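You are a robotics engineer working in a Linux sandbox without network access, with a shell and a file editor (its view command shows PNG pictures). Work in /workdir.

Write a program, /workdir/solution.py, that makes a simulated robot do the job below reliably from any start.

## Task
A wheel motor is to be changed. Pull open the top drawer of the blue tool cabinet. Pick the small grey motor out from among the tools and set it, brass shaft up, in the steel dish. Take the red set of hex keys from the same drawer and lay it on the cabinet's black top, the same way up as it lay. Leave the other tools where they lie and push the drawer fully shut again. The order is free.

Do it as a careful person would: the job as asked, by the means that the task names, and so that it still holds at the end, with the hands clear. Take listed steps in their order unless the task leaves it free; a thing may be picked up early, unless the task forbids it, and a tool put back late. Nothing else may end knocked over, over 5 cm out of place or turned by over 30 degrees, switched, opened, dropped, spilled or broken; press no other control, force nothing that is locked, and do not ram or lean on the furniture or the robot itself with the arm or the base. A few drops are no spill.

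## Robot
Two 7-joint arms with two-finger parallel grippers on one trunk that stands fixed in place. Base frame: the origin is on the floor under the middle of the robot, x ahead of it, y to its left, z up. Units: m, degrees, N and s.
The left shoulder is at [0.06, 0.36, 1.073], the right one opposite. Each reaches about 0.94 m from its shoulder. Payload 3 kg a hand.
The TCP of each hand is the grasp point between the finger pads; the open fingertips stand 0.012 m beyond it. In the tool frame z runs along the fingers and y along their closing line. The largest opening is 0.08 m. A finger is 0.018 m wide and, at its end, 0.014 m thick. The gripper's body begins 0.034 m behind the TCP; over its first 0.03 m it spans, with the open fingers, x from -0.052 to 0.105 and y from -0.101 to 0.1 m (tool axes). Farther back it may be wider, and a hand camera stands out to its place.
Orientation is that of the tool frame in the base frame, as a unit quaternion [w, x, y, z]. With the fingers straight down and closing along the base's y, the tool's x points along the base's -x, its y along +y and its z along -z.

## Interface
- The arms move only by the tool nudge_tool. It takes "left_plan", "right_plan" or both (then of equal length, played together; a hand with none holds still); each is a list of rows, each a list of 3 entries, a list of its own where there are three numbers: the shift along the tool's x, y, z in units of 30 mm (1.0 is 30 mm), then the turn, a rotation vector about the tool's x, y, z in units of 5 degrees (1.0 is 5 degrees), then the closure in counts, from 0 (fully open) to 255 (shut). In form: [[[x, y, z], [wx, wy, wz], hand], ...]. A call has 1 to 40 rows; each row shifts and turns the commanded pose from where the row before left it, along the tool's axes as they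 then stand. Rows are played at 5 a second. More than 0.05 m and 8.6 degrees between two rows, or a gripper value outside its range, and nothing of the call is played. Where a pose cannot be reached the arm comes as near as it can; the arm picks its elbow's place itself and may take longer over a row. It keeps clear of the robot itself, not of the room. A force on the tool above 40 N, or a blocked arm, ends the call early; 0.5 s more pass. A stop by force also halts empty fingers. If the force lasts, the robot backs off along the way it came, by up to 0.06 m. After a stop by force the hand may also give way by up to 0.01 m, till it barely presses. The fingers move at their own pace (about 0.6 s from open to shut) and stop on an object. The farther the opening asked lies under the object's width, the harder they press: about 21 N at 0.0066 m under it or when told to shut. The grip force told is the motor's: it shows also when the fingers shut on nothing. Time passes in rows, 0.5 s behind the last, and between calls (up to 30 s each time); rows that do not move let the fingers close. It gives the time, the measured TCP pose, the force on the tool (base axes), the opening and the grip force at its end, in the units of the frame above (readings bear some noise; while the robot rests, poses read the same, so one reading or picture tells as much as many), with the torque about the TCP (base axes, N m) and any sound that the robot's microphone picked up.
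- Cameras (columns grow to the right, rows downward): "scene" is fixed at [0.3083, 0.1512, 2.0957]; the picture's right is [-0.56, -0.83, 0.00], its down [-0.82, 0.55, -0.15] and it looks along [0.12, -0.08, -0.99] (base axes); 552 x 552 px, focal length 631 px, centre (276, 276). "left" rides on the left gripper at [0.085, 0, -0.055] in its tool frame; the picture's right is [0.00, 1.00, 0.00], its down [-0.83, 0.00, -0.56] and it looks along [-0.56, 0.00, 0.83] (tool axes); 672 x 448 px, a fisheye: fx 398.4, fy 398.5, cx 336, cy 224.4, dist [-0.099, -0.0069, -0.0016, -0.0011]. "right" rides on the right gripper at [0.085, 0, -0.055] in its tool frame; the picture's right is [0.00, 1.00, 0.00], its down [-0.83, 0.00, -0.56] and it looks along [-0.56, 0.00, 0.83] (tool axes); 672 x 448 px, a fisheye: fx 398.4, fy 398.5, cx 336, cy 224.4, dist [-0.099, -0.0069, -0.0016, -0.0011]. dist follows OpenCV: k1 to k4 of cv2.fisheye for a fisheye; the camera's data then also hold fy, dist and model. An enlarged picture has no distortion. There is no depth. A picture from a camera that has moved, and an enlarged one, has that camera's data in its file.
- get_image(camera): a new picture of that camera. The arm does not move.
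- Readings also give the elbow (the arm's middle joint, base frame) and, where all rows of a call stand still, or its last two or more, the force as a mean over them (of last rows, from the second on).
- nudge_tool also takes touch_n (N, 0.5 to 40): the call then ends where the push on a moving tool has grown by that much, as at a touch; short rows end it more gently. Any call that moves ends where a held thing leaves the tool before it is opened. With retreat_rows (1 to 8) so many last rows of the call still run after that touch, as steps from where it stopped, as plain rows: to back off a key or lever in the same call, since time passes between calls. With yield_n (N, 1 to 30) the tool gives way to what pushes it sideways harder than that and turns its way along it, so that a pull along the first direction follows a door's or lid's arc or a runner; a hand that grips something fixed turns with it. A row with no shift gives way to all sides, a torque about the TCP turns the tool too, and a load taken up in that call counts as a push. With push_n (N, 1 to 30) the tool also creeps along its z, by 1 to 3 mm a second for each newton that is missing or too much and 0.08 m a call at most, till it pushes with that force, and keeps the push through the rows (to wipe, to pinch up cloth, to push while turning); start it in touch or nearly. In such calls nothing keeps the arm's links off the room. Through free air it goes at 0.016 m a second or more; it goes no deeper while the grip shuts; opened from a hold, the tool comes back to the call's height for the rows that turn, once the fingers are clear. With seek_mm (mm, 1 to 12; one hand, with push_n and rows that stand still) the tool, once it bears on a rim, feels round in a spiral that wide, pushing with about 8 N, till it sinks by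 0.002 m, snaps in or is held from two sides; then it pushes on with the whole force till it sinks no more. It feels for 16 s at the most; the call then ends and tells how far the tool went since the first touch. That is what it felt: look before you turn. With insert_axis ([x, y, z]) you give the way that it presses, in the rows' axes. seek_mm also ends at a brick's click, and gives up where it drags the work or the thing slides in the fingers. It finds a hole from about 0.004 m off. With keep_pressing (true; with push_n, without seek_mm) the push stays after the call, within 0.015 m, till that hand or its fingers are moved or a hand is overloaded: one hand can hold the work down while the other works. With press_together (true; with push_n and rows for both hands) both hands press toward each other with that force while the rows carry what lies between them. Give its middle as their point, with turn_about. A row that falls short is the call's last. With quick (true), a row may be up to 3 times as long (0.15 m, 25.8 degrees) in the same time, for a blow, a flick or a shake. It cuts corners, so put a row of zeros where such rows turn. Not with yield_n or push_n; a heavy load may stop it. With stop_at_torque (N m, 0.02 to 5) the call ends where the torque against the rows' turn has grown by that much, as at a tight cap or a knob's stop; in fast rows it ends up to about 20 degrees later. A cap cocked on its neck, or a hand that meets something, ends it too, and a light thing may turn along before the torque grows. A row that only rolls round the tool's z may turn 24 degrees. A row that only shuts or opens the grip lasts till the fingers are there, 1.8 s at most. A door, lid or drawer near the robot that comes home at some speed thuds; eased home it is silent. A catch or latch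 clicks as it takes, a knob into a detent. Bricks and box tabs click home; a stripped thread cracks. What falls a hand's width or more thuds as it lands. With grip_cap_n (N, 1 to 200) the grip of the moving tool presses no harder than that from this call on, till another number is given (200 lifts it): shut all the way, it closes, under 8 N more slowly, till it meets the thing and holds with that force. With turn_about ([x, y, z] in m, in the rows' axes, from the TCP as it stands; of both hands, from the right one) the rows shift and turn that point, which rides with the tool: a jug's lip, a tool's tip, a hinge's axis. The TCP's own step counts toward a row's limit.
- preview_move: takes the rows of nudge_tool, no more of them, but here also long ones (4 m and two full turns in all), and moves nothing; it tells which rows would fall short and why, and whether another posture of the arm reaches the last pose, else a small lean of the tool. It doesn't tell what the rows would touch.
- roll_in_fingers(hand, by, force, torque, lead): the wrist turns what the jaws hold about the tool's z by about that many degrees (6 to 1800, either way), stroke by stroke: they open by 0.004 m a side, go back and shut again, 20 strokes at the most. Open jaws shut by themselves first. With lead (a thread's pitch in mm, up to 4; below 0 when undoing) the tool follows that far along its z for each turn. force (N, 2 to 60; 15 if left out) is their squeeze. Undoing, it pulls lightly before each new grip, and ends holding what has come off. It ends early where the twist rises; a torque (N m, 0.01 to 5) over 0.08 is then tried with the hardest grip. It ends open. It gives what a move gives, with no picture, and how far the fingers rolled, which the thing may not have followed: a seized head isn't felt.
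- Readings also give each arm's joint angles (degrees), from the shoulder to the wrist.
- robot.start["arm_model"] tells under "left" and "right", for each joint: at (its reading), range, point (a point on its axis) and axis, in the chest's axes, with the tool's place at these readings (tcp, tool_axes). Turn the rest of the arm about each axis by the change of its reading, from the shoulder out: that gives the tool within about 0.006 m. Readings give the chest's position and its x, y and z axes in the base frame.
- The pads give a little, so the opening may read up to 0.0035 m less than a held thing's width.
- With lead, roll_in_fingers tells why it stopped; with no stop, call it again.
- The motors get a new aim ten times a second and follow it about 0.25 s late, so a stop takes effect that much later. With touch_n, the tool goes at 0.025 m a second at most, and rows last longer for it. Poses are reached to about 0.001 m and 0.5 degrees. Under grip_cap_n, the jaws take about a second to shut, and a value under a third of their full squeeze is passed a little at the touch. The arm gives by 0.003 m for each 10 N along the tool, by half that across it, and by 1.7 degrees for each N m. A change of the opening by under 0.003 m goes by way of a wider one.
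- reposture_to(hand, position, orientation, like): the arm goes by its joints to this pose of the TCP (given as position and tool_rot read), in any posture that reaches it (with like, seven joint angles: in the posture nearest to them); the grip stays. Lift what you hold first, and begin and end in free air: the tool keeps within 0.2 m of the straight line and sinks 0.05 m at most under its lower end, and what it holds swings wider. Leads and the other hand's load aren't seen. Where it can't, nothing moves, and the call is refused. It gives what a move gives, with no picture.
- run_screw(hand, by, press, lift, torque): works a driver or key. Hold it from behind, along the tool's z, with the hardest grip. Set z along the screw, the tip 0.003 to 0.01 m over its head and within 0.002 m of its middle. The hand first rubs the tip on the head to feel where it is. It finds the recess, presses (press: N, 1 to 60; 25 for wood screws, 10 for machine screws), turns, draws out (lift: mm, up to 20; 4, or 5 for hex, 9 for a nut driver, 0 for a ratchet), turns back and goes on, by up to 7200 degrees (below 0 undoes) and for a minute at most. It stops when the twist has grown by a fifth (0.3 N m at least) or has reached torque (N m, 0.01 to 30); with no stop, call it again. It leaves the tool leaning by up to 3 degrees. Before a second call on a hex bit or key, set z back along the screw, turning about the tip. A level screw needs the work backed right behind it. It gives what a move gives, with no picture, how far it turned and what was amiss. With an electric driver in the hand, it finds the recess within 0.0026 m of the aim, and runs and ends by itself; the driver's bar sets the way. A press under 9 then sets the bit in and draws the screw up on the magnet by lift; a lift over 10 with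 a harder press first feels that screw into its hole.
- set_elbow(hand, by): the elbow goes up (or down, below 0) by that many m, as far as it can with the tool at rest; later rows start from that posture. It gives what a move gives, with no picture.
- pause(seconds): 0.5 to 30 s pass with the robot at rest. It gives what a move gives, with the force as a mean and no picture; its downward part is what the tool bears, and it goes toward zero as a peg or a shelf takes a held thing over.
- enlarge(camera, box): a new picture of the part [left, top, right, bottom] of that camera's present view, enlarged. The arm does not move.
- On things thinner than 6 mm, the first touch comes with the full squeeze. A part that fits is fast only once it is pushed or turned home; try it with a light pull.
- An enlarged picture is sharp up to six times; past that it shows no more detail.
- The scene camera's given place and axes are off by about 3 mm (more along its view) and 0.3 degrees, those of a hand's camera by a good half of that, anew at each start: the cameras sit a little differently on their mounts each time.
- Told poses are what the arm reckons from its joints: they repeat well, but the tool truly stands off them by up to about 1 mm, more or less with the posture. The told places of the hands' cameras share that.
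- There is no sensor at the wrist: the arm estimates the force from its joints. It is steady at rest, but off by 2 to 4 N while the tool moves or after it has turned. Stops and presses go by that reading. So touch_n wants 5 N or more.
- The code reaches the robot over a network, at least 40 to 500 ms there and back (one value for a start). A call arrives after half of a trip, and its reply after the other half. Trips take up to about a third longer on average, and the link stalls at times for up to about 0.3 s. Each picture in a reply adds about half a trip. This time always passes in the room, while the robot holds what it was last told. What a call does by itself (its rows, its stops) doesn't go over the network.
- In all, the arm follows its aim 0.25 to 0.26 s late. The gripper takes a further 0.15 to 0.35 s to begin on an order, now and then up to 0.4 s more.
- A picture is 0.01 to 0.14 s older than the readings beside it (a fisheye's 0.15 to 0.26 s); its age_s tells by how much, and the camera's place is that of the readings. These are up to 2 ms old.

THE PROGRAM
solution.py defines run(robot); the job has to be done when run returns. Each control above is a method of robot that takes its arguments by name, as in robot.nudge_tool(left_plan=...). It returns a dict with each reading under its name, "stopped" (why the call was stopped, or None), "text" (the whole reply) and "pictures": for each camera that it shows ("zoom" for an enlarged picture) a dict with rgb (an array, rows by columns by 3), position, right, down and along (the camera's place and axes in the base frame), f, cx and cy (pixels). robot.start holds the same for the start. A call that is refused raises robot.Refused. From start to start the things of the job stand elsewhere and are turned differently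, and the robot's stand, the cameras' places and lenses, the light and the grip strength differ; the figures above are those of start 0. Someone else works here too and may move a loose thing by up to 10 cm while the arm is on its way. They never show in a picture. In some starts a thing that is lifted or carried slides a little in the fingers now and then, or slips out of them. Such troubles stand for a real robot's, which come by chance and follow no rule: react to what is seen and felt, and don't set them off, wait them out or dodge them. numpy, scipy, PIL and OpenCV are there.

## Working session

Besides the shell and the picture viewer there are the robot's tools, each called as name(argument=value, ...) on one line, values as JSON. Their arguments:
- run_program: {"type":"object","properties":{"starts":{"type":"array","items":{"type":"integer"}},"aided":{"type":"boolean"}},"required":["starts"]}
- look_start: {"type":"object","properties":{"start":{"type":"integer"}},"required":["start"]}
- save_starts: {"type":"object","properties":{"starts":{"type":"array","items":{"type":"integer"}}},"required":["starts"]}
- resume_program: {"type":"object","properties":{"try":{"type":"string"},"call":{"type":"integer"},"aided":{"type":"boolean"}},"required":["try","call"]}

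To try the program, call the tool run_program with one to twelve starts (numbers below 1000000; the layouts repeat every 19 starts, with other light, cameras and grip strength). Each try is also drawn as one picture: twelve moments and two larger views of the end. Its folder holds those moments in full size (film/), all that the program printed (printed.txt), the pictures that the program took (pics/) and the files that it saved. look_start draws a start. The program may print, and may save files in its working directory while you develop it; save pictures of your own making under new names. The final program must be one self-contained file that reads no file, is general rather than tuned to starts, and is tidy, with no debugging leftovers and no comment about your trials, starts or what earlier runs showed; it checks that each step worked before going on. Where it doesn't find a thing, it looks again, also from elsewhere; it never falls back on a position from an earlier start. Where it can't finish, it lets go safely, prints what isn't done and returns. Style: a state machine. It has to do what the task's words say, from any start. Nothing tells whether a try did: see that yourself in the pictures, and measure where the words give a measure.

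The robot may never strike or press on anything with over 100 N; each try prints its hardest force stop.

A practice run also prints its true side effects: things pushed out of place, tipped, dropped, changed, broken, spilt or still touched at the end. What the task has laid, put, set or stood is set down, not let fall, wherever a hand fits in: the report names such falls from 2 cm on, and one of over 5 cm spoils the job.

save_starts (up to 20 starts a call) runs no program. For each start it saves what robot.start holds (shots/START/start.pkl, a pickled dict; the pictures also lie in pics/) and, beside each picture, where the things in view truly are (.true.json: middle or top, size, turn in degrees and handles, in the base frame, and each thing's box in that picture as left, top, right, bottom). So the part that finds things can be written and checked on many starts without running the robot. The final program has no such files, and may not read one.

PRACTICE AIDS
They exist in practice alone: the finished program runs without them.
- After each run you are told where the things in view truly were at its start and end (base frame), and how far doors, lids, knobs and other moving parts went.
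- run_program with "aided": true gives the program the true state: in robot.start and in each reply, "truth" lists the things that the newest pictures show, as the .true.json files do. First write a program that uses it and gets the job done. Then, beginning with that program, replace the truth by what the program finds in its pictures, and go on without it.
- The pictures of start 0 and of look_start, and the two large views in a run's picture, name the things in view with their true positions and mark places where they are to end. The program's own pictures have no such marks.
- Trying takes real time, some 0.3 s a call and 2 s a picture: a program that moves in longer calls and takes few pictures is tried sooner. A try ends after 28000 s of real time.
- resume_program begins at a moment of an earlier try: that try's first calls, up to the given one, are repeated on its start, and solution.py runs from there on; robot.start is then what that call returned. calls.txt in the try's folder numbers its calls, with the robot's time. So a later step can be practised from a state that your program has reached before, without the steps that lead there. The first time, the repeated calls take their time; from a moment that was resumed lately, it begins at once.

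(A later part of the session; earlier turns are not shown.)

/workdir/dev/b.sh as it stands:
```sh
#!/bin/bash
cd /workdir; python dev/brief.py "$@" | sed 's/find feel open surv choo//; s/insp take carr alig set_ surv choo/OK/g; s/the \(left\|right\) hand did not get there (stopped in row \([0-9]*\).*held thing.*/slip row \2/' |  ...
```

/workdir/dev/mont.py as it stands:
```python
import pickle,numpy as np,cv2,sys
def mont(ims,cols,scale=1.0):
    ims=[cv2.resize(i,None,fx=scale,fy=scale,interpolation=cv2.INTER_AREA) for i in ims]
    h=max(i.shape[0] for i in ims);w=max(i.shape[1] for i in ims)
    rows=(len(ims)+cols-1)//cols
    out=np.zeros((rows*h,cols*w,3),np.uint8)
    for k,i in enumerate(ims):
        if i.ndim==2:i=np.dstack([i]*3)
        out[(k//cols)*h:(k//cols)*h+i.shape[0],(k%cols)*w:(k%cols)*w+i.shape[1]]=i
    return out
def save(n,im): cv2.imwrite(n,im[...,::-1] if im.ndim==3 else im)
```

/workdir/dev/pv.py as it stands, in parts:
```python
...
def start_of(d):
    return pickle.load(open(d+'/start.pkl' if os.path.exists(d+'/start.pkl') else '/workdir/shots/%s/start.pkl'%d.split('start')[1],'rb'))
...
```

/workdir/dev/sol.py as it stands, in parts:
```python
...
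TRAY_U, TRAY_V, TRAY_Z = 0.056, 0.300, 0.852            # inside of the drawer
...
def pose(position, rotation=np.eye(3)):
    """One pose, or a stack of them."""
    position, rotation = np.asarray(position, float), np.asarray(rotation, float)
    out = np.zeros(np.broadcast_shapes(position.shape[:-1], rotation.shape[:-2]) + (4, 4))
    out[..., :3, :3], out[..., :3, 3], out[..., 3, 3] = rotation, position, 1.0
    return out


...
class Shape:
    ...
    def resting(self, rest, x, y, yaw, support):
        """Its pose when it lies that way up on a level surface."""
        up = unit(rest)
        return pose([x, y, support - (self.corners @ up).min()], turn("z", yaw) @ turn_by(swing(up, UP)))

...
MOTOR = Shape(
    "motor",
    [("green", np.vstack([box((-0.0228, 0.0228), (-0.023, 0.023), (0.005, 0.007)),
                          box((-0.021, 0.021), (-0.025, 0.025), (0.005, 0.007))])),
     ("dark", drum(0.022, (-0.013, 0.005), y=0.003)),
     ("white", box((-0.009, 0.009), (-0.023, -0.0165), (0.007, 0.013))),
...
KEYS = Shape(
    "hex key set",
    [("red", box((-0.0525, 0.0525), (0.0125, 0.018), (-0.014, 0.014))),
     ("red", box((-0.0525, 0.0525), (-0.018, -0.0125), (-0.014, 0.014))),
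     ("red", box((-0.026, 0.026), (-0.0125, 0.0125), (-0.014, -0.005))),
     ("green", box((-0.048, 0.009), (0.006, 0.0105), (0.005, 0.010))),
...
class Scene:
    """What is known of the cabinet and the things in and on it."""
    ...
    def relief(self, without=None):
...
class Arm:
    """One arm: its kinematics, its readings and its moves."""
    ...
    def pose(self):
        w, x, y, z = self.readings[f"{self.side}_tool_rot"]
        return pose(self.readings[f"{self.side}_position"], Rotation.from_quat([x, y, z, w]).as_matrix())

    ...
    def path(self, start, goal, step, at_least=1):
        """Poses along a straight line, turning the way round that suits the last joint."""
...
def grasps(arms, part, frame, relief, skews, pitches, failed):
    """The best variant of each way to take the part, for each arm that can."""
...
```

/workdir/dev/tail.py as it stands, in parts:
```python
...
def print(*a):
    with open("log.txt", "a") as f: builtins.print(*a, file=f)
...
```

run_program(starts=[43,44,45,46,47,48,49,50,51,52,53,54], aided=true)

```text
start 43: the program ran to its end; ended at 243 s after 111 calls; force stops 0; side effects: none; picture: runs/022_start43/film.png
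truly, at the start (base frame, m): top tool cabinet drawer middle [0.711, 0.0, 0.872], slid to 0.0 (shut 0.0, open 0.375); weigh dish top [0.686, 0.115, 0.971], turned 33.0 degrees; tool cabinet top top [0.81, 0.0, 0.96], turned -90.0 degrees; weighing dish middle [0.686, 0.115, 0.977], turned 33.0 degrees; ring binder middle [0.87, 0.28, 1.119], turned -90.0 degrees
truly, at the end (base frame, m): top tool cabinet drawer middle [0.711, 0.0, 0.872], slid to -0.0 (shut 0.0, open 0.375); spare wheel motor middle [0.684, 0.116, 0.984], turned -166.0 degrees; weigh dish top [0.686, 0.115, 0.971], turned 33.0 degrees; hex key set middle [0.678, -0.062, 0.974], turned -30.0 degrees; tool cabinet top top [0.81, 0.0, 0.96], turned -90.0 degrees
truly, parts that move: top tool cabinet drawer slides from 0 (shut) to 375 (open) mm: 0 at the start, 0 to 360.7 on the way, -0 at the end; second tool cabinet drawer slides from 0 (shut) to 375 (open) mm: 0 at the start, 0 to 0 on the way, 0 at the end; third tool cabinet drawer slides from 0 (shut) to 375 (open) mm: 0 at the start, 0 to 0 on the way, 0 at the end; fourth tool cabinet drawer slides from 0 (shut) to 375 (open) mm: 0 at the start, 0 to 0 on the way, 0 at the end; motor shaft turns from 0 (shut) to 360 (open) degrees: 0 at the start, 0 to 0 on the way, 0 at the end

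start 44: the program ran to its end; ended at 306 s after 111 calls; force stops 0; side effects: none; picture: runs/022_start44/film.png
truly, at the start (base frame, m): top tool cabinet drawer middle [0.761, 0.0, 0.872], slid to 0.0 (shut 0.0, open 0.375); weigh dish top [0.848, 0.097, 0.971], turned 94.0 degrees; tool cabinet top top [0.86, 0.0, 0.96], turned -90.0 degrees; ring binder middle [0.92, 0.28, 1.119], turned -90.0 degrees; weighing dish middle [0.848, 0.097, 0.977], turned 94.0 degrees; solder reel middle [0.95, -0.2, 0.972], turned 180.0 degrees
truly, at the end (base frame, m): top tool cabinet drawer middle [0.761, 0.0, 0.872], slid to -0.0 (shut 0.0, open 0.375); spare wheel motor middle [0.849, 0.098, 0.984], turned 90.0 degrees; weigh dish top [0.848, 0.097, 0.971], turned 94.0 degrees; hex key set middle [0.73, -0.236, 0.974], turned -90.0 degrees; tool cabinet top top [0.86, 0.0, 0.96], turned -90.0 degrees
truly, parts that move: top tool cabinet drawer slides from 0 (shut) to 375 (open) mm: 0 at the start, 0 to 360.4 on the way, -0 at the end; second tool cabinet drawer slides from 0 (shut) to 375 (open) mm: 0 at the start, 0 to 0 on the way, 0 at the end; third tool cabinet drawer slides from 0 (shut) to 375 (open) mm: 0 at the start, 0 to 0 on the way, 0 at the end; fourth tool cabinet drawer slides from 0 (shut) to 375 (open) mm: 0 at the start, 0 to 0 on the way, 0 at the end; motor shaft turns from 0 (shut) to 360 (open) degrees: 0 at the start, 0 to 0 on the way, 0 at the end

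start 45: the program ran to its end; ended at 336 s after 130 calls; force stops 0; side effects: none; picture: runs/022_start45/film.png
truly, at the start (base frame, m): top tool cabinet drawer middle [0.761, 0.0, 0.872], slid to 0.0 (shut 0.0, open 0.375); weigh dish top [0.743, 0.023, 0.971], turned -105.0 degrees; tool cabinet top top [0.86, 0.0, 0.96], turned -90.0 degrees; weighing dish middle [0.743, 0.023, 0.977], turned -105.0 degrees; ring binder middle [0.92, 0.28, 1.119], turned -90.0 degrees
truly, at the end (base frame, m): top tool cabinet drawer middle [0.761, 0.0, 0.872], slid to -0.0 (shut 0.0, open 0.375); spare wheel motor middle [0.74, 0.024, 0.984], turned -15.0 degrees; weigh dish top [0.743, 0.023, 0.971], turned -105.0 degrees; hex key set middle [0.728, -0.241, 0.974], turned -135.0 degrees; tool cabinet top top [0.86, 0.0, 0.96], turned -90.0 degrees
truly, parts that move: top tool cabinet drawer slides from 0 (shut) to 375 (open) mm: 0 at the start, 0 to 360.2 on the way, -0 at the end; second tool cabinet drawer slides from 0 (shut) to 375 (open) mm: 0 at the start, 0 to 0 on the way, 0 at the end; third tool cabinet drawer slides from 0 (shut) to 375 (open) mm: 0 at the start, 0 to 0 on the way, 0 at the end; fourth tool cabinet drawer slides from 0 (shut) to 375 (open) mm: 0 at the start, 0 to 0 on the way, 0 at the end; motor shaft turns from 0 (shut) to 360 (open) degrees: 0 at the start, 0 to 0 on the way, -0 at the end

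start 46: the program ran to its end; ended at 273 s after 112 calls; force stops 0; side effects: none; picture: runs/022_start46/film.png
truly, at the start (base frame, m): top tool cabinet drawer middle [0.711, 0.05, 0.872], slid to 0.0 (shut 0.0, open 0.375); weigh dish top [0.791, 0.074, 0.971], turned -172.0 degrees; tool cabinet top top [0.81, 0.05, 0.96], turned -90.0 degrees; ring binder middle [0.87, 0.33, 1.119], turned -90.0 degrees; weighing dish middle [0.791, 0.074, 0.977], turned -172.0 degrees; solder reel middle [0.9, -0.15, 0.972], turned 180.0 degrees; solder reel middle [0.95, -0.22, 0.972], turned 180.0 degrees
truly, at the end (base frame, m): top tool cabinet drawer middle [0.711, 0.05, 0.872], slid to -0.0 (shut 0.0, open 0.375); spare wheel motor middle [0.791, 0.075, 0.984], turned -75.0 degrees; weigh dish top [0.791, 0.074, 0.971], turned -172.0 degrees; hex key set middle [0.678, -0.185, 0.974], turned 75.0 degrees; tool cabinet top top [0.81, 0.05, 0.96], turned -90.0 degrees
truly, parts that move: top tool cabinet drawer slides from 0 (shut) to 375 (open) mm: 0 at the start, 0 to 360.5 on the way, -0 at the end; second tool cabinet drawer slides from 0 (shut) to 375 (open) mm: 0 at the start, 0 to 0 on the way, 0 at the end; third tool cabinet drawer slides from 0 (shut) to 375 (open) mm: 0 at the start, 0 to 0 on the way, 0 at the end; fourth tool cabinet drawer slides from 0 (shut) to 375 (open) mm: 0 at the start, 0 to 0 on the way, 0 at the end; motor shaft turns from 0 (shut) to 360 (open) degrees: -0 at the start, -0 to -0 on the way, -0 at the end

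start 47: the program ran to its end; ended at 254 s after 111 calls; force stops 0; side effects: none; picture: runs/022_start47/film.png
truly, at the start (base frame, m): top tool cabinet drawer middle [0.761, 0.1, 0.872], slid to 0.0 (shut 0.0, open 0.375); weigh dish top [0.726, 0.176, 0.971], turned -69.0 degrees; tool cabinet top top [0.86, 0.1, 0.96], turned -90.0 degrees; weighing dish middle [0.726, 0.176, 0.977], turned -69.0 degrees
truly, at the end (base frame, m): top tool cabinet drawer middle [0.761, 0.1, 0.872], slid to -0.0 (shut 0.0, open 0.375); spare wheel motor middle [0.725, 0.175, 0.984], turned 60.0 degrees; weigh dish top [0.726, 0.176, 0.971], turned -69.0 degrees; hex key set middle [0.723, -0.136, 0.974], turned 0.0 degrees; tool cabinet top top [0.86, 0.1, 0.96], turned -90.0 degrees
truly, parts that move: top tool cabinet drawer slides from 0 (shut) to 375 (open) mm: 0 at the start, 0 to 360.6 on the way, -0 at the end; second tool cabinet drawer slides from 0 (shut) to 375 (open) mm: 0 at the start, 0 to 0 on the way, 0 at the end; third tool cabinet drawer slides from 0 (shut) to 375 (open) mm: 0 at the start, 0 to 0 on the way, 0 at the end; fourth tool cabinet drawer slides from 0 (shut) to 375 (open) mm: 0 at the start, 0 to 0 on the way, 0 at the end; motor shaft turns from 0 (shut) to 360 (open) degrees: 0 at the start, 0 to 0 on the way, -0 at the end

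start 48: the program ran to its end; ended at 270 s after 111 calls; force stops 0; side effects: none; picture: runs/022_start48/film.png
truly, at the start (base frame, m): top tool cabinet drawer middle [0.761, 0.1, 0.872], slid to 0.0 (shut 0.0, open 0.375); weigh dish top [0.849, 0.04, 0.971], turned -76.0 degrees; tool cabinet top top [0.86, 0.1, 0.96], turned -90.0 degrees; solder reel middle [0.95, -0.1, 0.972], turned 180.0 degrees; weighing dish middle [0.849, 0.04, 0.977], turned -76.0 degrees
truly, at the end (base frame, m): top tool cabinet drawer middle [0.761, 0.1, 0.872], slid to -0.0 (shut 0.0, open 0.375); spare wheel motor middle [0.85, 0.039, 0.984], turned -90.0 degrees; weigh dish top [0.849, 0.04, 0.971], turned -76.0 degrees; hex key set middle [0.73, 0.179, 0.974], turned -135.0 degrees; tool cabinet top top [0.86, 0.1, 0.96], turned -90.0 degrees
truly, parts that move: top tool cabinet drawer slides from 0 (shut) to 375 (open) mm: 0 at the start, 0 to 359.2 on the way, -0 at the end; second tool cabinet drawer slides from 0 (shut) to 375 (open) mm: 0 at the start, 0 to 0 on the way, 0 at the end; third tool cabinet drawer slides from 0 (shut) to 375 (open) mm: 0 at the start, 0 to 0 on the way, 0 at the end; fourth tool cabinet drawer slides from 0 (shut) to 375 (open) mm: 0 at the start, 0 to 0 on the way, 0 at the end; motor shaft turns from 0 (shut) to 360 (open) degrees: -0 at the start, -0 to -0 on the way, -0 at the end

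start 49: the program ran to its end; ended at 330 s after 130 calls; force stops 0; side effects: motor tipped; picture: runs/022_start49/film.png
truly, at the start (base frame, m): top tool cabinet drawer middle [0.761, 0.0, 0.872], slid to 0.0 (shut 0.0, open 0.375); weigh dish top [0.858, 0.1, 0.971], turned -154.0 degrees; tool cabinet top top [0.86, 0.0, 0.96], turned -90.0 degrees; solder reel middle [0.95, -0.2, 0.972], turned 180.0 degrees
truly, at the end (base frame, m): top tool cabinet drawer middle [0.761, 0.0, 0.872], slid to -0.0 (shut 0.0, open 0.375); spare wheel motor middle [0.995, -0.017, 0.874], turned 29.0 degrees; weigh dish top [0.858, 0.1, 0.971], turned -154.0 degrees; hex key set middle [0.73, -0.242, 0.974], turned 120.0 degrees; tool cabinet top top [0.86, 0.0, 0.96], turned -90.0 degrees
truly, parts that move: top tool cabinet drawer slides from 0 (shut) to 375 (open) mm: 0 at the start, 0 to 360.7 on the way, -0 at the end; second tool cabinet drawer slides from 0 (shut) to 375 (open) mm: 0 at the start, 0 to 0 on the way, 0 at the end; third tool cabinet drawer slides from 0 (shut) to 375 (open) mm: 0 at the start, 0 to 0 on the way, 0 at the end; fourth tool cabinet drawer slides from 0 (shut) to 375 (open) mm: 0 at the start, 0 to 0 on the way, 0 at the end; motor shaft turns from 0 (shut) to 360 (open) degrees: -0 at the start, -1.6 to -0 on the way, -1.2 at the end

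start 50: the program ran to its end; ended at 396 s after 185 calls; force stops 0; side effects: none; picture: runs/022_start50/film.png
truly, at the start (base frame, m): top tool cabinet drawer middle [0.761, 0.05, 0.872], slid to 0.0 (shut 0.0, open 0.375); weigh dish top [0.71, 0.115, 0.971], turned 111.0 degrees; tool cabinet top top [0.86, 0.05, 0.96], turned -90.0 degrees; weighing dish middle [0.71, 0.115, 0.977], turned 111.0 degrees; ring binder middle [0.92, 0.33, 1.119], turned -90.0 degrees
truly, at the end (base frame, m): top tool cabinet drawer middle [0.761, 0.05, 0.872], slid to -0.0 (shut 0.0, open 0.375); spare wheel motor middle [0.711, 0.115, 0.984], turned -15.0 degrees; weigh dish top [0.71, 0.115, 0.971], turned 111.0 degrees; hex key set middle [0.723, -0.193, 0.974], turned -30.0 degrees; tool cabinet top top [0.86, 0.05, 0.96], turned -90.0 degrees
truly, parts that move: top tool cabinet drawer slides from 0 (shut) to 375 (open) mm: 0 at the start, 0 to 359.9 on the way, -0 at the end; second tool cabinet drawer slides from 0 (shut) to 375 (open) mm: 0 at the start, 0 to 0 on the way, 0 at the end; third tool cabinet drawer slides from 0 (shut) to 375 (open) mm: 0 at the start, 0 to 0 on the way, 0 at the end; fourth tool cabinet drawer slides from 0 (shut) to 375 (open) mm: 0 at the start, 0 to 0 on the way, 0 at the end; motor shaft turns from 0 (shut) to 360 (open) degrees: 0 at the start, -6 to 0 on the way, -6 at the end

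start 51: the program ran to its end; ended at 247 s after 111 calls; force stops 0; side effects: none; picture: runs/022_start51/film.png
truly, at the start (base frame, m): top tool cabinet drawer middle [0.711, 0.05, 0.872], slid to 0.0 (shut 0.0, open 0.375); weigh dish top [0.653, -0.006, 0.971], turned -19.0 degrees; tool cabinet top top [0.81, 0.05, 0.96], turned -90.0 degrees; weighing dish middle [0.653, -0.006, 0.977], turned -19.0 degrees; ring binder middle [0.87, 0.33, 1.119], turned -90.0 degrees; second tool cabinet drawer middle [0.711, 0.05, 0.779], slid to 0.0 (shut 0.0, open 0.375); solder reel middle [0.9, -0.15, 0.972], turned 180.0 degrees
truly, at the end (base frame, m): top tool cabinet drawer middle [0.711, 0.05, 0.872], slid to -0.0 (shut 0.0, open 0.375); spare wheel motor middle [0.653, -0.006, 0.984], turned -60.0 degrees; weigh dish top [0.653, -0.006, 0.971], turned -19.0 degrees; hex key set middle [0.664, 0.158, 0.974], turned -180.0 degrees; tool cabinet top top [0.81, 0.05, 0.96], turned -90.0 degrees
truly, parts that move: top tool cabinet drawer slides from 0 (shut) to 375 (open) mm: 0 at the start, 0 to 360.5 on the way, -0 at the end; second tool cabinet drawer slides from 0 (shut) to 375 (open) mm: 0 at the start, 0 to 0 on the way, 0 at the end; third tool cabinet drawer slides from 0 (shut) to 375 (open) mm: 0 at the start, 0 to 0 on the way, 0 at the end; fourth tool cabinet drawer slides from 0 (shut) to 375 (open) mm: 0 at the start, 0 to 0 on the way, 0 at the end; motor shaft turns from 0 (shut) to 360 (open) degrees: 0 at the start, 0 to 0 on the way, 0 at the end

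start 52: the program ran to its end; ended at 259 s after 113 calls; force stops 0; side effects: none; picture: runs/022_start52/film.png
truly, at the start (base frame, m): top tool cabinet drawer middle [0.761, 0.05, 0.872], slid to 0.0 (shut 0.0, open 0.375); weigh dish top [0.848, 0.007, 0.971], turned -74.0 degrees; tool cabinet top top [0.86, 0.05, 0.96], turned -90.0 degrees; ring binder middle [0.92, 0.33, 1.119], turned -90.0 degrees; weighing dish middle [0.848, 0.007, 0.977], turned -74.0 degrees
truly, at the end (base frame, m): top tool cabinet drawer middle [0.761, 0.05, 0.872], slid to -0.0 (shut 0.0, open 0.375); spare wheel motor middle [0.848, 0.005, 0.984], turned -15.0 degrees; weigh dish top [0.848, 0.007, 0.971], turned -74.0 degrees; hex key set middle [0.73, 0.136, 0.974], turned 135.0 degrees; tool cabinet top top [0.86, 0.05, 0.96], turned -90.0 degrees
truly, parts that move: top tool cabinet drawer slides from 0 (shut) to 375 (open) mm: 0 at the start, 0 to 360.7 on the way, -0 at the end; second tool cabinet drawer slides from 0 (shut) to 375 (open) mm: 0 at the start, 0 to 0 on the way, 0 at the end; third tool cabinet drawer slides from 0 (shut) to 375 (open) mm: 0 at the start, 0 to 0 on the way, 0 at the end; fourth tool cabinet drawer slides from 0 (shut) to 375 (open) mm: 0 at the start, 0 to 0 on the way, 0 at the end; motor shaft turns from 0 (shut) to 360 (open) degrees: -0 at the start, -0 to -0 on the way, -0 at the end

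start 53: the program ran to its end; ended at 239 s after 112 calls; force stops 0; side effects: none; picture: runs/022_start53/film.png
truly, at the start (base frame, m): top tool cabinet drawer middle [0.711, 0.0, 0.872], slid to 0.0 (shut 0.0, open 0.375); weigh dish top [0.679, 0.047, 0.971], turned 71.0 degrees; tool cabinet top top [0.81, 0.0, 0.96], turned -90.0 degrees; weighing dish middle [0.679, 0.047, 0.977], turned 71.0 degrees; solder reel middle [0.9, -0.2, 0.972], turned 180.0 degrees; solder reel middle [0.95, -0.27, 0.972], turned 180.0 degrees
truly, at the end (base frame, m): top tool cabinet drawer middle [0.711, 0.0, 0.872], slid to -0.0 (shut 0.0, open 0.375); spare wheel motor middle [0.681, 0.047, 0.984], turned 91.0 degrees; weigh dish top [0.679, 0.047, 0.971], turned 71.0 degrees; hex key set middle [0.688, -0.244, 0.974], turned 180.0 degrees; tool cabinet top top [0.81, 0.0, 0.96], turned -90.0 degrees
truly, parts that move: top tool cabinet drawer slides from 0 (shut) to 375 (open) mm: 0 at the start, 0 to 359.1 on the way, -0 at the end; second tool cabinet drawer slides from 0 (shut) to 375 (open) mm: 0 at the start, 0 to 0 on the way, 0 at the end; third tool cabinet drawer slides from 0 (shut) to 375 (open) mm: 0 at the start, 0 to 0 on the way, 0 at the end; fourth tool cabinet drawer slides from 0 (shut) to 375 (open) mm: 0 at the start, 0 to 0 on the way, 0 at the end; motor shaft turns from 0 (shut) to 360 (open) degrees: 0 at the start, 0 to 0 on the way, 0 at the end

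start 54: the program ran to its end; ended at 265 s after 109 calls; force stops 0; side effects: none; picture: runs/022_start54/film.png
truly, at the start (base frame, m): top tool cabinet drawer middle [0.761, 0.1, 0.872], slid to 0.0 (shut 0.0, open 0.375); weigh dish top [0.858, 0.125, 0.971], turned 101.0 degrees; tool cabinet top top [0.86, 0.1, 0.96], turned -90.0 degrees; ring binder middle [0.92, 0.38, 1.119], turned -90.0 degrees; weighing dish middle [0.858, 0.125, 0.977], turned 101.0 degrees
truly, at the end (base frame, m): top tool cabinet drawer middle [0.761, 0.1, 0.872], slid to -0.0 (shut 0.0, open 0.375); spare wheel motor middle [0.854, 0.128, 0.984], turned 90.0 degrees; weigh dish top [0.858, 0.125, 0.971], turned 101.0 degrees; hex key set middle [0.727, -0.138, 0.974], turned 60.0 degrees; tool cabinet top top [0.86, 0.1, 0.96], turned -90.0 degrees
truly, parts that move: top tool cabinet drawer slides from 0 (shut) to 375 (open) mm: 0 at the start, 0 to 360.9 on the way, -0 at the end; second tool cabinet drawer slides from 0 (shut) to 375 (open) mm: 0 at the start, 0 to 0 on the way, 0 at the end; third tool cabinet drawer slides from 0 (shut) to 375 (open) mm: 0 at the start, 0 to 0 on the way, 0 at the end; fourth tool cabinet drawer slides from 0 (shut) to 375 (open) mm: 0 at the start, 0 to 0 on the way, 0 at the end; motor shaft turns from 0 (shut) to 360 (open) degrees: 0 at the start, 0 to 0 on the way, -0 at the end
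```

```bash
cd /workdir && dev/b.sh '022*'; grep -n -B14 -A12 -m1 'held thing' runs/022_start49/log.txt | cut -c1-230; tail -50 runs/022_start49/log.txt | grep -v nudge | cut -c1-170
```

```text
022_start43  OK OK shut surv choo fini
022_start44  OK OK shut surv choo fini
022_start45  OK OK shut surv choo fini
022_start46  OK OK shut surv choo fini
022_start47  OK OK shut surv choo fini
022_start48  OK OK shut surv choo fini
022_start49  OK insp take carr  #75 TRUE spare w [0.633, -0.017, 0.874] yaw 29.0 tilt 137 FROM [0.368, 0.084, 0.885] !! #75 CARRY: slip row 31 reco surv choo shut surv choo fini  !! #129 Not done: the motor does not stand shaft up in the dish.

022_start50  insp take  !! #47 TAKE: the motor is barely held reco put_ surv choo insp take  #64 TRUE spare w [0.366, 0.052, 0.865] yaw -7.0 tilt 0 FROM [0.358, 0.049, 0.865] #64 TRUE spare w [0.446, 0.078, 0.865] yaw -6.0 tilt 0 FROM [0.366, 0.052, 0.865] !! #66 TAKE: the motor is no longer there reco surv choo insp take carr  #87 TRUE spare w [0.44, 0.09, 0.865] yaw -9.0 tilt 0 FROM [0.448, 0.077, 0.885] !! #87 CARRY: slip row 7 reco surv choo OK OK shut surv choo fini
022_start51  OK OK shut surv choo fini
022_start52  OK OK shut surv choo fini
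022_start53  OK OK shut surv choo fini
022_start54  OK OK shut surv choo fini
81-    #63 133s repos l n0 [0.45, 0.1199, 1.1999] ypr -0 0 -0 F [-1.0, -1.0, -0.2] op 0.0799 0.0 J [32, -19, 0, 120, 0, 79, 32]  
82-    #65 136s nudge l n7 [0.4155, 0.1132, 1.0321] ypr 30 -22 0 F [-0.8, 0.9, -1.3] op 0.0799 0.1 J [29, -10, -2, 135, 20, 69, 49]  
83-    #67 get_image {'camera': 'left'}
84-  seen: dish [-1. -1.] 0 t0/0 | hex  [ 2. -2.] 0 t0/0 | moto [-2. -1.] 2 t0/0 | tape [-1.  1.] 0 t0/1 cpu 1.0
85-  grasp: motor left cost 1.1 [0.368 0.085 0.873] w 0.0455 op 0.060 hold [-0.001  0.     0.008]
86-== take
87-    #68 140s nudge l n4 [0.3675, 0.0847, 0.9484] ypr 29 -30 -0 F [-0.8, 0.6, -0.7] op 0.0799 0.1 J [32, -4, 0, 142, 30, 61, 41]  
88-    #70 get_image {'camera': 'left'}
89-    #71 142s nudge l n1 [0.3676, 0.0849, 0.9481] ypr 29 -30 -0 F [-1.7, -0.3, -0.7] op 0.061 0.0 J [32, -4, 0, 142, 30, 61, 41]  
90-    #72 146s nudge l n19 T6 [0.3683, 0.085, 0.873] ypr 29 -30 -0 F [1.7, 0.4, 1.0] op 0.061 0.0 J [32, 6, 1, 143, 35, 51, 35]  
91-    #73 149s nudge l n1 [0.3682, 0.085, 0.873] ypr 29 -30 -0 F [1.9, 0.9, 0.4] op 0.0458 25.7 J [32, 6, 1, 143, 35, 51, 35]  
92-    #74 150s nudge l n4 [0.3687, 0.0848, 0.8936] ypr 29 -30 -0 F [0.9, -0.2, -2.0] op 0.0458 26.2 J [32, 4, 1, 143, 33, 54, 37]  
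93-        TRUE spare w [0.368, 0.084, 0.885] yaw -62.0 tilt 0 in hand [-3. -0.  8.]
94-== carry
95:    #75 157s nudge l n36 [0.6521, -0.0033, 1.0551] ypr -175 -30 -0 F [4.8, -3.8, 0.7] op 0.0 20.7 J [22, 17, 13, 106, -36, 39, -116] STOP stopped in row 31 (left hand): the held thing left the tool; the commanded pose is now th
96-        TRUE spare w [0.633, -0.017, 0.874] yaw 29.0 tilt 137 FROM [0.368, 0.084, 0.885]
97-CARRY: the left hand did not get there (stopped in row 31 (left hand): the held thing left the tool; the commanded pose is now the measured one)
98-== recover
99-    #77 160s nudge l n5 [0.5983, -0.0054, 1.1498] ypr -175 -30 0 F [3.6, -3.7, -0.5] op 0.0 20.5 J [22, 5, 16, 108, -29, 48, -121]  
100-== survey
101-    #78 165s nudge l n22 [0.4491, -0.0458, 1.2002] ypr 1 -20 0 F [0.1, 0.6, -1.2] op 0.0799 0.0 J [34, 10, 8, 85, 12, 100, 43]  
102-    #80 get_image {'camera': 'left'}
103-    #81 168s nudge l n5 [0.4474, 0.1348, 1.2003] ypr 1 -20 -0 F [2.8, -0.7, 0.1] op 0.0799 0.0 J [25, -8, 1, 107, 9, 100, 26]  
104-    #83 get_image {'camera': 'left'}
105-    #84 171s nudge l n5 [0.5679, 0.0548, 1.2516] ypr 0 15 0 F [1.9, -1.5, 0.2] op 0.0799 0.1 J [27, -2, 6, 98, -8, 72, 36]  
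106-    #86 get_image {'camera': 'left'}
107-    #87 180s nudge l n5 [0.5179, 0.176, 1.1291] ypr 0 35 -0 F [0.5, 0.1, 0.7] op 0.0799 0.1 J [21, -25, 2, 147, -27, 28, 44]  
    #83 get_image {'camera': 'left'}
    #86 get_image {'camera': 'left'}
    #89 get_image {'camera': 'left'}
    #92 get_image {'camera': 'left'}
    #95 get_image {'camera': 'left'}
    #98 get_image {'camera': 'left'}
    #101 get_image {'camera': 'left'}
    #104 get_image {'camera': 'left'}
  seen: dish [-2. -1.] 0 t0/0 | hex  [-0. -2.] 0 t0/0 | moto [-3. -1.] 1 t137/137 | tape [-1. -0.] 3 t0/1 cpu 48.4
  cabinet err [ 0.8 -4.2] yaw 0.30 travel 0.3609 0.3607
== choose
  grasp: motor left cost 1.1 [0.368 0.085 0.873] w 0.0455 op 0.060 hold [-0.001  0.     0.008]
== shut_drawer
    #106 247s repos l n0 [0.28, 0.6596, 1.2731] ypr 55 0 -0 F [1.9, 1.6, -0.5] op 0.0799 0.0 J [-52, -32, -1, 120, 0, 92, 2]  
    #109 256s repos r n0 [0.4506, -0.1199, 1.1997] ypr 0 0 0 F [5.1, 0.8, 6.2] op 0.0799 0.0 J [32, -19, 0, 120, 0, 79, 32]  
        TRUE spare w [0.946, -0.017, 0.874] yaw 29.0 tilt 137 FROM [0.633, -0.017, 0.874]
        TRUE spare w [0.995, -0.017, 0.874] yaw 29.0 tilt 137 FROM [0.946, -0.017, 0.874]
  cabinet err [ 0.5 -4.2] yaw 0.30 travel 0.0001 -0.0
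== survey
    #121 get_image {'camera': 'right'}
    #124 get_image {'camera': 'right'}
    #127 get_image {'camera': 'right'}
  seen: dish [-1. -1.] 0 t0/0 | hex  [1. 0.] -0 t0/0 cpu 18.9
  cabinet err [ 0.5 -4.2] yaw 0.30 travel 0.0001 -0.0
== choose
  grasp: motor left cost 1.1 [0.368 0.085 0.873] w 0.0455 op 0.060 hold [-0.001  0.     0.008]
== finish
    #129 329s repos r n0 [0.2796, -0.6597, 1.2731] ypr -55 0 -0 F [6.8, 0.5, 5.4] op 0.0799 0.2 J [-52, -32, -1, 120, -1, 92, 2]  
Not done: the motor does not stand shaft up in the dish.
```

```bash
cd /workdir && python dev/pv.py 022_start49:80,89,92,98,101,86
```

```text
(no output)
```

View /workdir/dev/m.png

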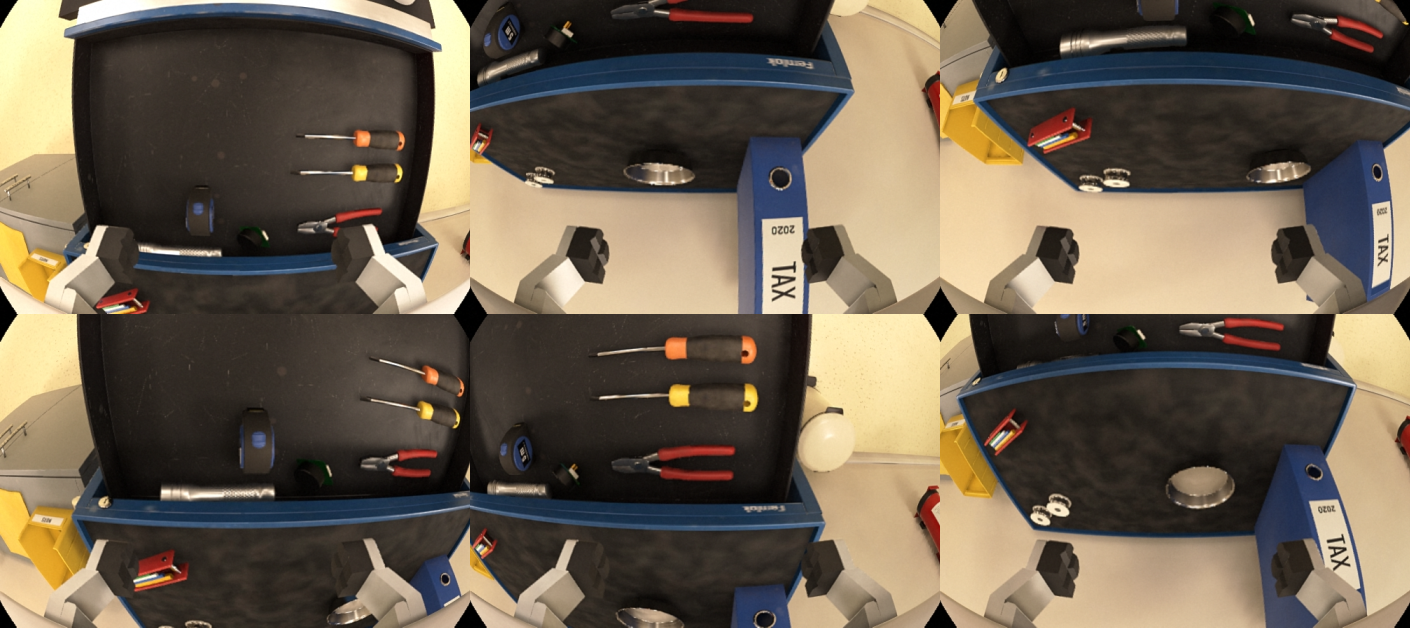

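```bash
cd /workdir && cat > dev/t20.py <<'E'
# how far back can a part lie and still be taken (empty tray, middle lane)?
import sys;sys.path.insert(0,'/workdir/dev')
from pv import *
st=start_of('/workdir/runs/022_start49');arms=[Arm(None,dict(st),s) for s in('right','left')]
sc=Scene(pose([0.598,0,0]));sc.travel=0.361;rel=sc.relief()
def ok(part,fr):
    return next(iter(grasps(arms[:1],part,fr,rel,(0,-10,10,-20,20,-30,30),range(-40,41,20),[])),None) is not None
for part,rests in((MOTOR,(0,1,3,5,7)),(KEYS,(0,1))):
    for r in rests:
        out=[]
        for yaw in range(0,180,30):
            lo,hi=-0.1,0.06
            for _ in range(4):
                m=(lo+hi)/2
                if ok(part,part.resting(part.rests[r],0.598+m,0,yaw,TRAY_Z)): lo=m
                else: hi=m
            out.append(round(lo*1000))
        print(part.name,part.rests[r],out,flush=True)
E
export OMP_NUM_THREADS=1; time python dev/t20.py; grep -h -A1 '^== carry' runs/01[678]*/log.txt runs/022*/log.txt | grep -o 'nudge . n[0-9]*' | sed 's/.*n//' | sort -n | uniq -c | awk '{printf "%s:%s ",$2,$1}'
```

```text
motor (0, 0, 1) [10, 10, 10, 10, 10, 10]
motor (1, 0, 0.05) [10, 10, -30, -50, -10, 20]
motor (0, -1, 0) [-50, -10, 10, 10, 10, -30]
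motor (0.67, 0, -0.74) [20, 20, -20, -50, -10, 20]
motor (0, -0.69, -0.73) [-50, -10, 20, 10, 20, -10]
hex key set (0, 0, 1) [20, 20, -10, -40, 0, 20]
hex key set (0, 1, 0) [30, 30, -10, -40, 0, 30]
14:1 15:4 16:11 17:9 18:12 19:5 20:16 21:9 22:5 23:4 24:6 25:7 26:2 27:5 31:2 32:3 33:2 34:1 35:1 36:1 
real	2m10.895s
user	2m10.199s
sys	0m0.069s
```

```bash
cd /workdir && for r in '016*' '017*' '018*' '022*'; do python dev/brief.py "$r"; done > /tmp/all.txt; grep -B3 'no longer' /tmp/all.txt | grep TRUE | cut -c1-120; echo; grep -B1 'held thing' /tmp/all.txt | grep TRUE | cut -c1-110; grep -h 'held thing' runs/01[678]*/log.txt runs/022*/log.txt | grep nudge | sed 's/.*nudge . \(n[0-9]*\) \(T[0-9]* \)\?\(\[[^]]*\]\).*in row \([0-9]*\).*/\4of\1\2/' | tr '\n' ' '
```

```text
   #96 TRUE hex key [0.379, -0.078, 0.866] yaw 125.0 tilt 0 FROM [0.37, -0.078, 0.866]
   #96 TRUE hex key [0.44, -0.078, 0.866] yaw 125.0 tilt 0 FROM [0.379, -0.078, 0.866]
   #92 TRUE spare w [0.375, -0.244, 0.865] yaw 121.0 tilt 0 FROM [0.369, -0.248, 0.865]
   #92 TRUE spare w [0.454, -0.203, 0.865] yaw 122.0 tilt 0 FROM [0.375, -0.244, 0.865]
   #64 TRUE spare w [0.366, 0.052, 0.865] yaw -7.0 tilt 0 FROM [0.358, 0.049, 0.865]
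   #64 TRUE spare w [0.446, 0.078, 0.865] yaw -6.0 tilt 0 FROM [0.366, 0.052, 0.865]

   #81 TRUE spare w [0.378, 0.107, 0.865] yaw 69.0 tilt 0 FROM [0.381, 0.124, 0.885]
   #48 TRUE spare w [0.423, -0.013, 0.865] yaw -19.0 tilt 0 FROM [0.423, -0.009, 0.885]
   #75 TRUE spare w [0.357, -0.006, 0.865] yaw 177.0 tilt 0 FROM [0.354, -0.004, 0.885]
   #97 TRUE spare w [0.501, 0.046, 0.865] yaw 82.0 tilt 0 FROM [0.356, -0.006, 0.885]
   #42 TRUE hex key [0.447, -0.105, 0.866] yaw 69.0 tilt 0 FROM [0.442, -0.109, 0.887]
   #81 TRUE hex key [0.37, -0.078, 0.866] yaw 125.0 tilt 0 FROM [0.368, -0.075, 0.886]
   #48 TRUE hex key [0.487, 0.006, 0.866] yaw 139.0 tilt 0 FROM [0.412, -0.135, 0.885]
   #48 TRUE spare w [0.488, 0.117, 0.865] yaw -59.0 tilt 0 FROM [0.425, -0.01, 0.872]
   #97 TRUE spare w [0.501, 0.127, 0.865] yaw -64.0 tilt 0 FROM [0.488, 0.116, 0.885]
   #119 TRUE spare w [0.563, 0.136, 0.865] yaw -116.0 tilt 0 FROM [0.502, 0.127, 0.884]
   #141 TRUE spare w [0.56, 0.136, 0.865] yaw -118.0 tilt 0 FROM [0.561, 0.135, 0.884]
   #46 TRUE spare w [0.416, 0.032, 0.865] yaw 12.0 tilt 0 FROM [0.41, 0.032, 0.885]
   #68 TRUE spare w [0.414, 0.045, 0.865] yaw 12.0 tilt 0 FROM [0.417, 0.032, 0.885]
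   #69 TRUE spare w [0.387, 0.076, 0.865] yaw -80.0 tilt 0 FROM [0.359, 0.029, 0.885]
   #91 TRUE spare w [0.48, 0.108, 0.865] yaw -78.0 tilt 0 FROM [0.387, 0.075, 0.885]
   #75 TRUE spare w [0.633, -0.017, 0.874] yaw 29.0 tilt 137 FROM [0.368, 0.084, 0.885]
   #87 TRUE spare w [0.44, 0.09, 0.865] yaw -9.0 tilt 0 FROM [0.448, 0.077, 0.885]
7ofn25 7ofn32 21ofn32 8ofn16 9ofn21 8ofn18 15ofn21 18ofn25 7ofn24 16ofn27 8ofn15 7ofn18 7ofn18 11ofn20 14ofn19 3ofn4 31ofn36 7ofn15 
```

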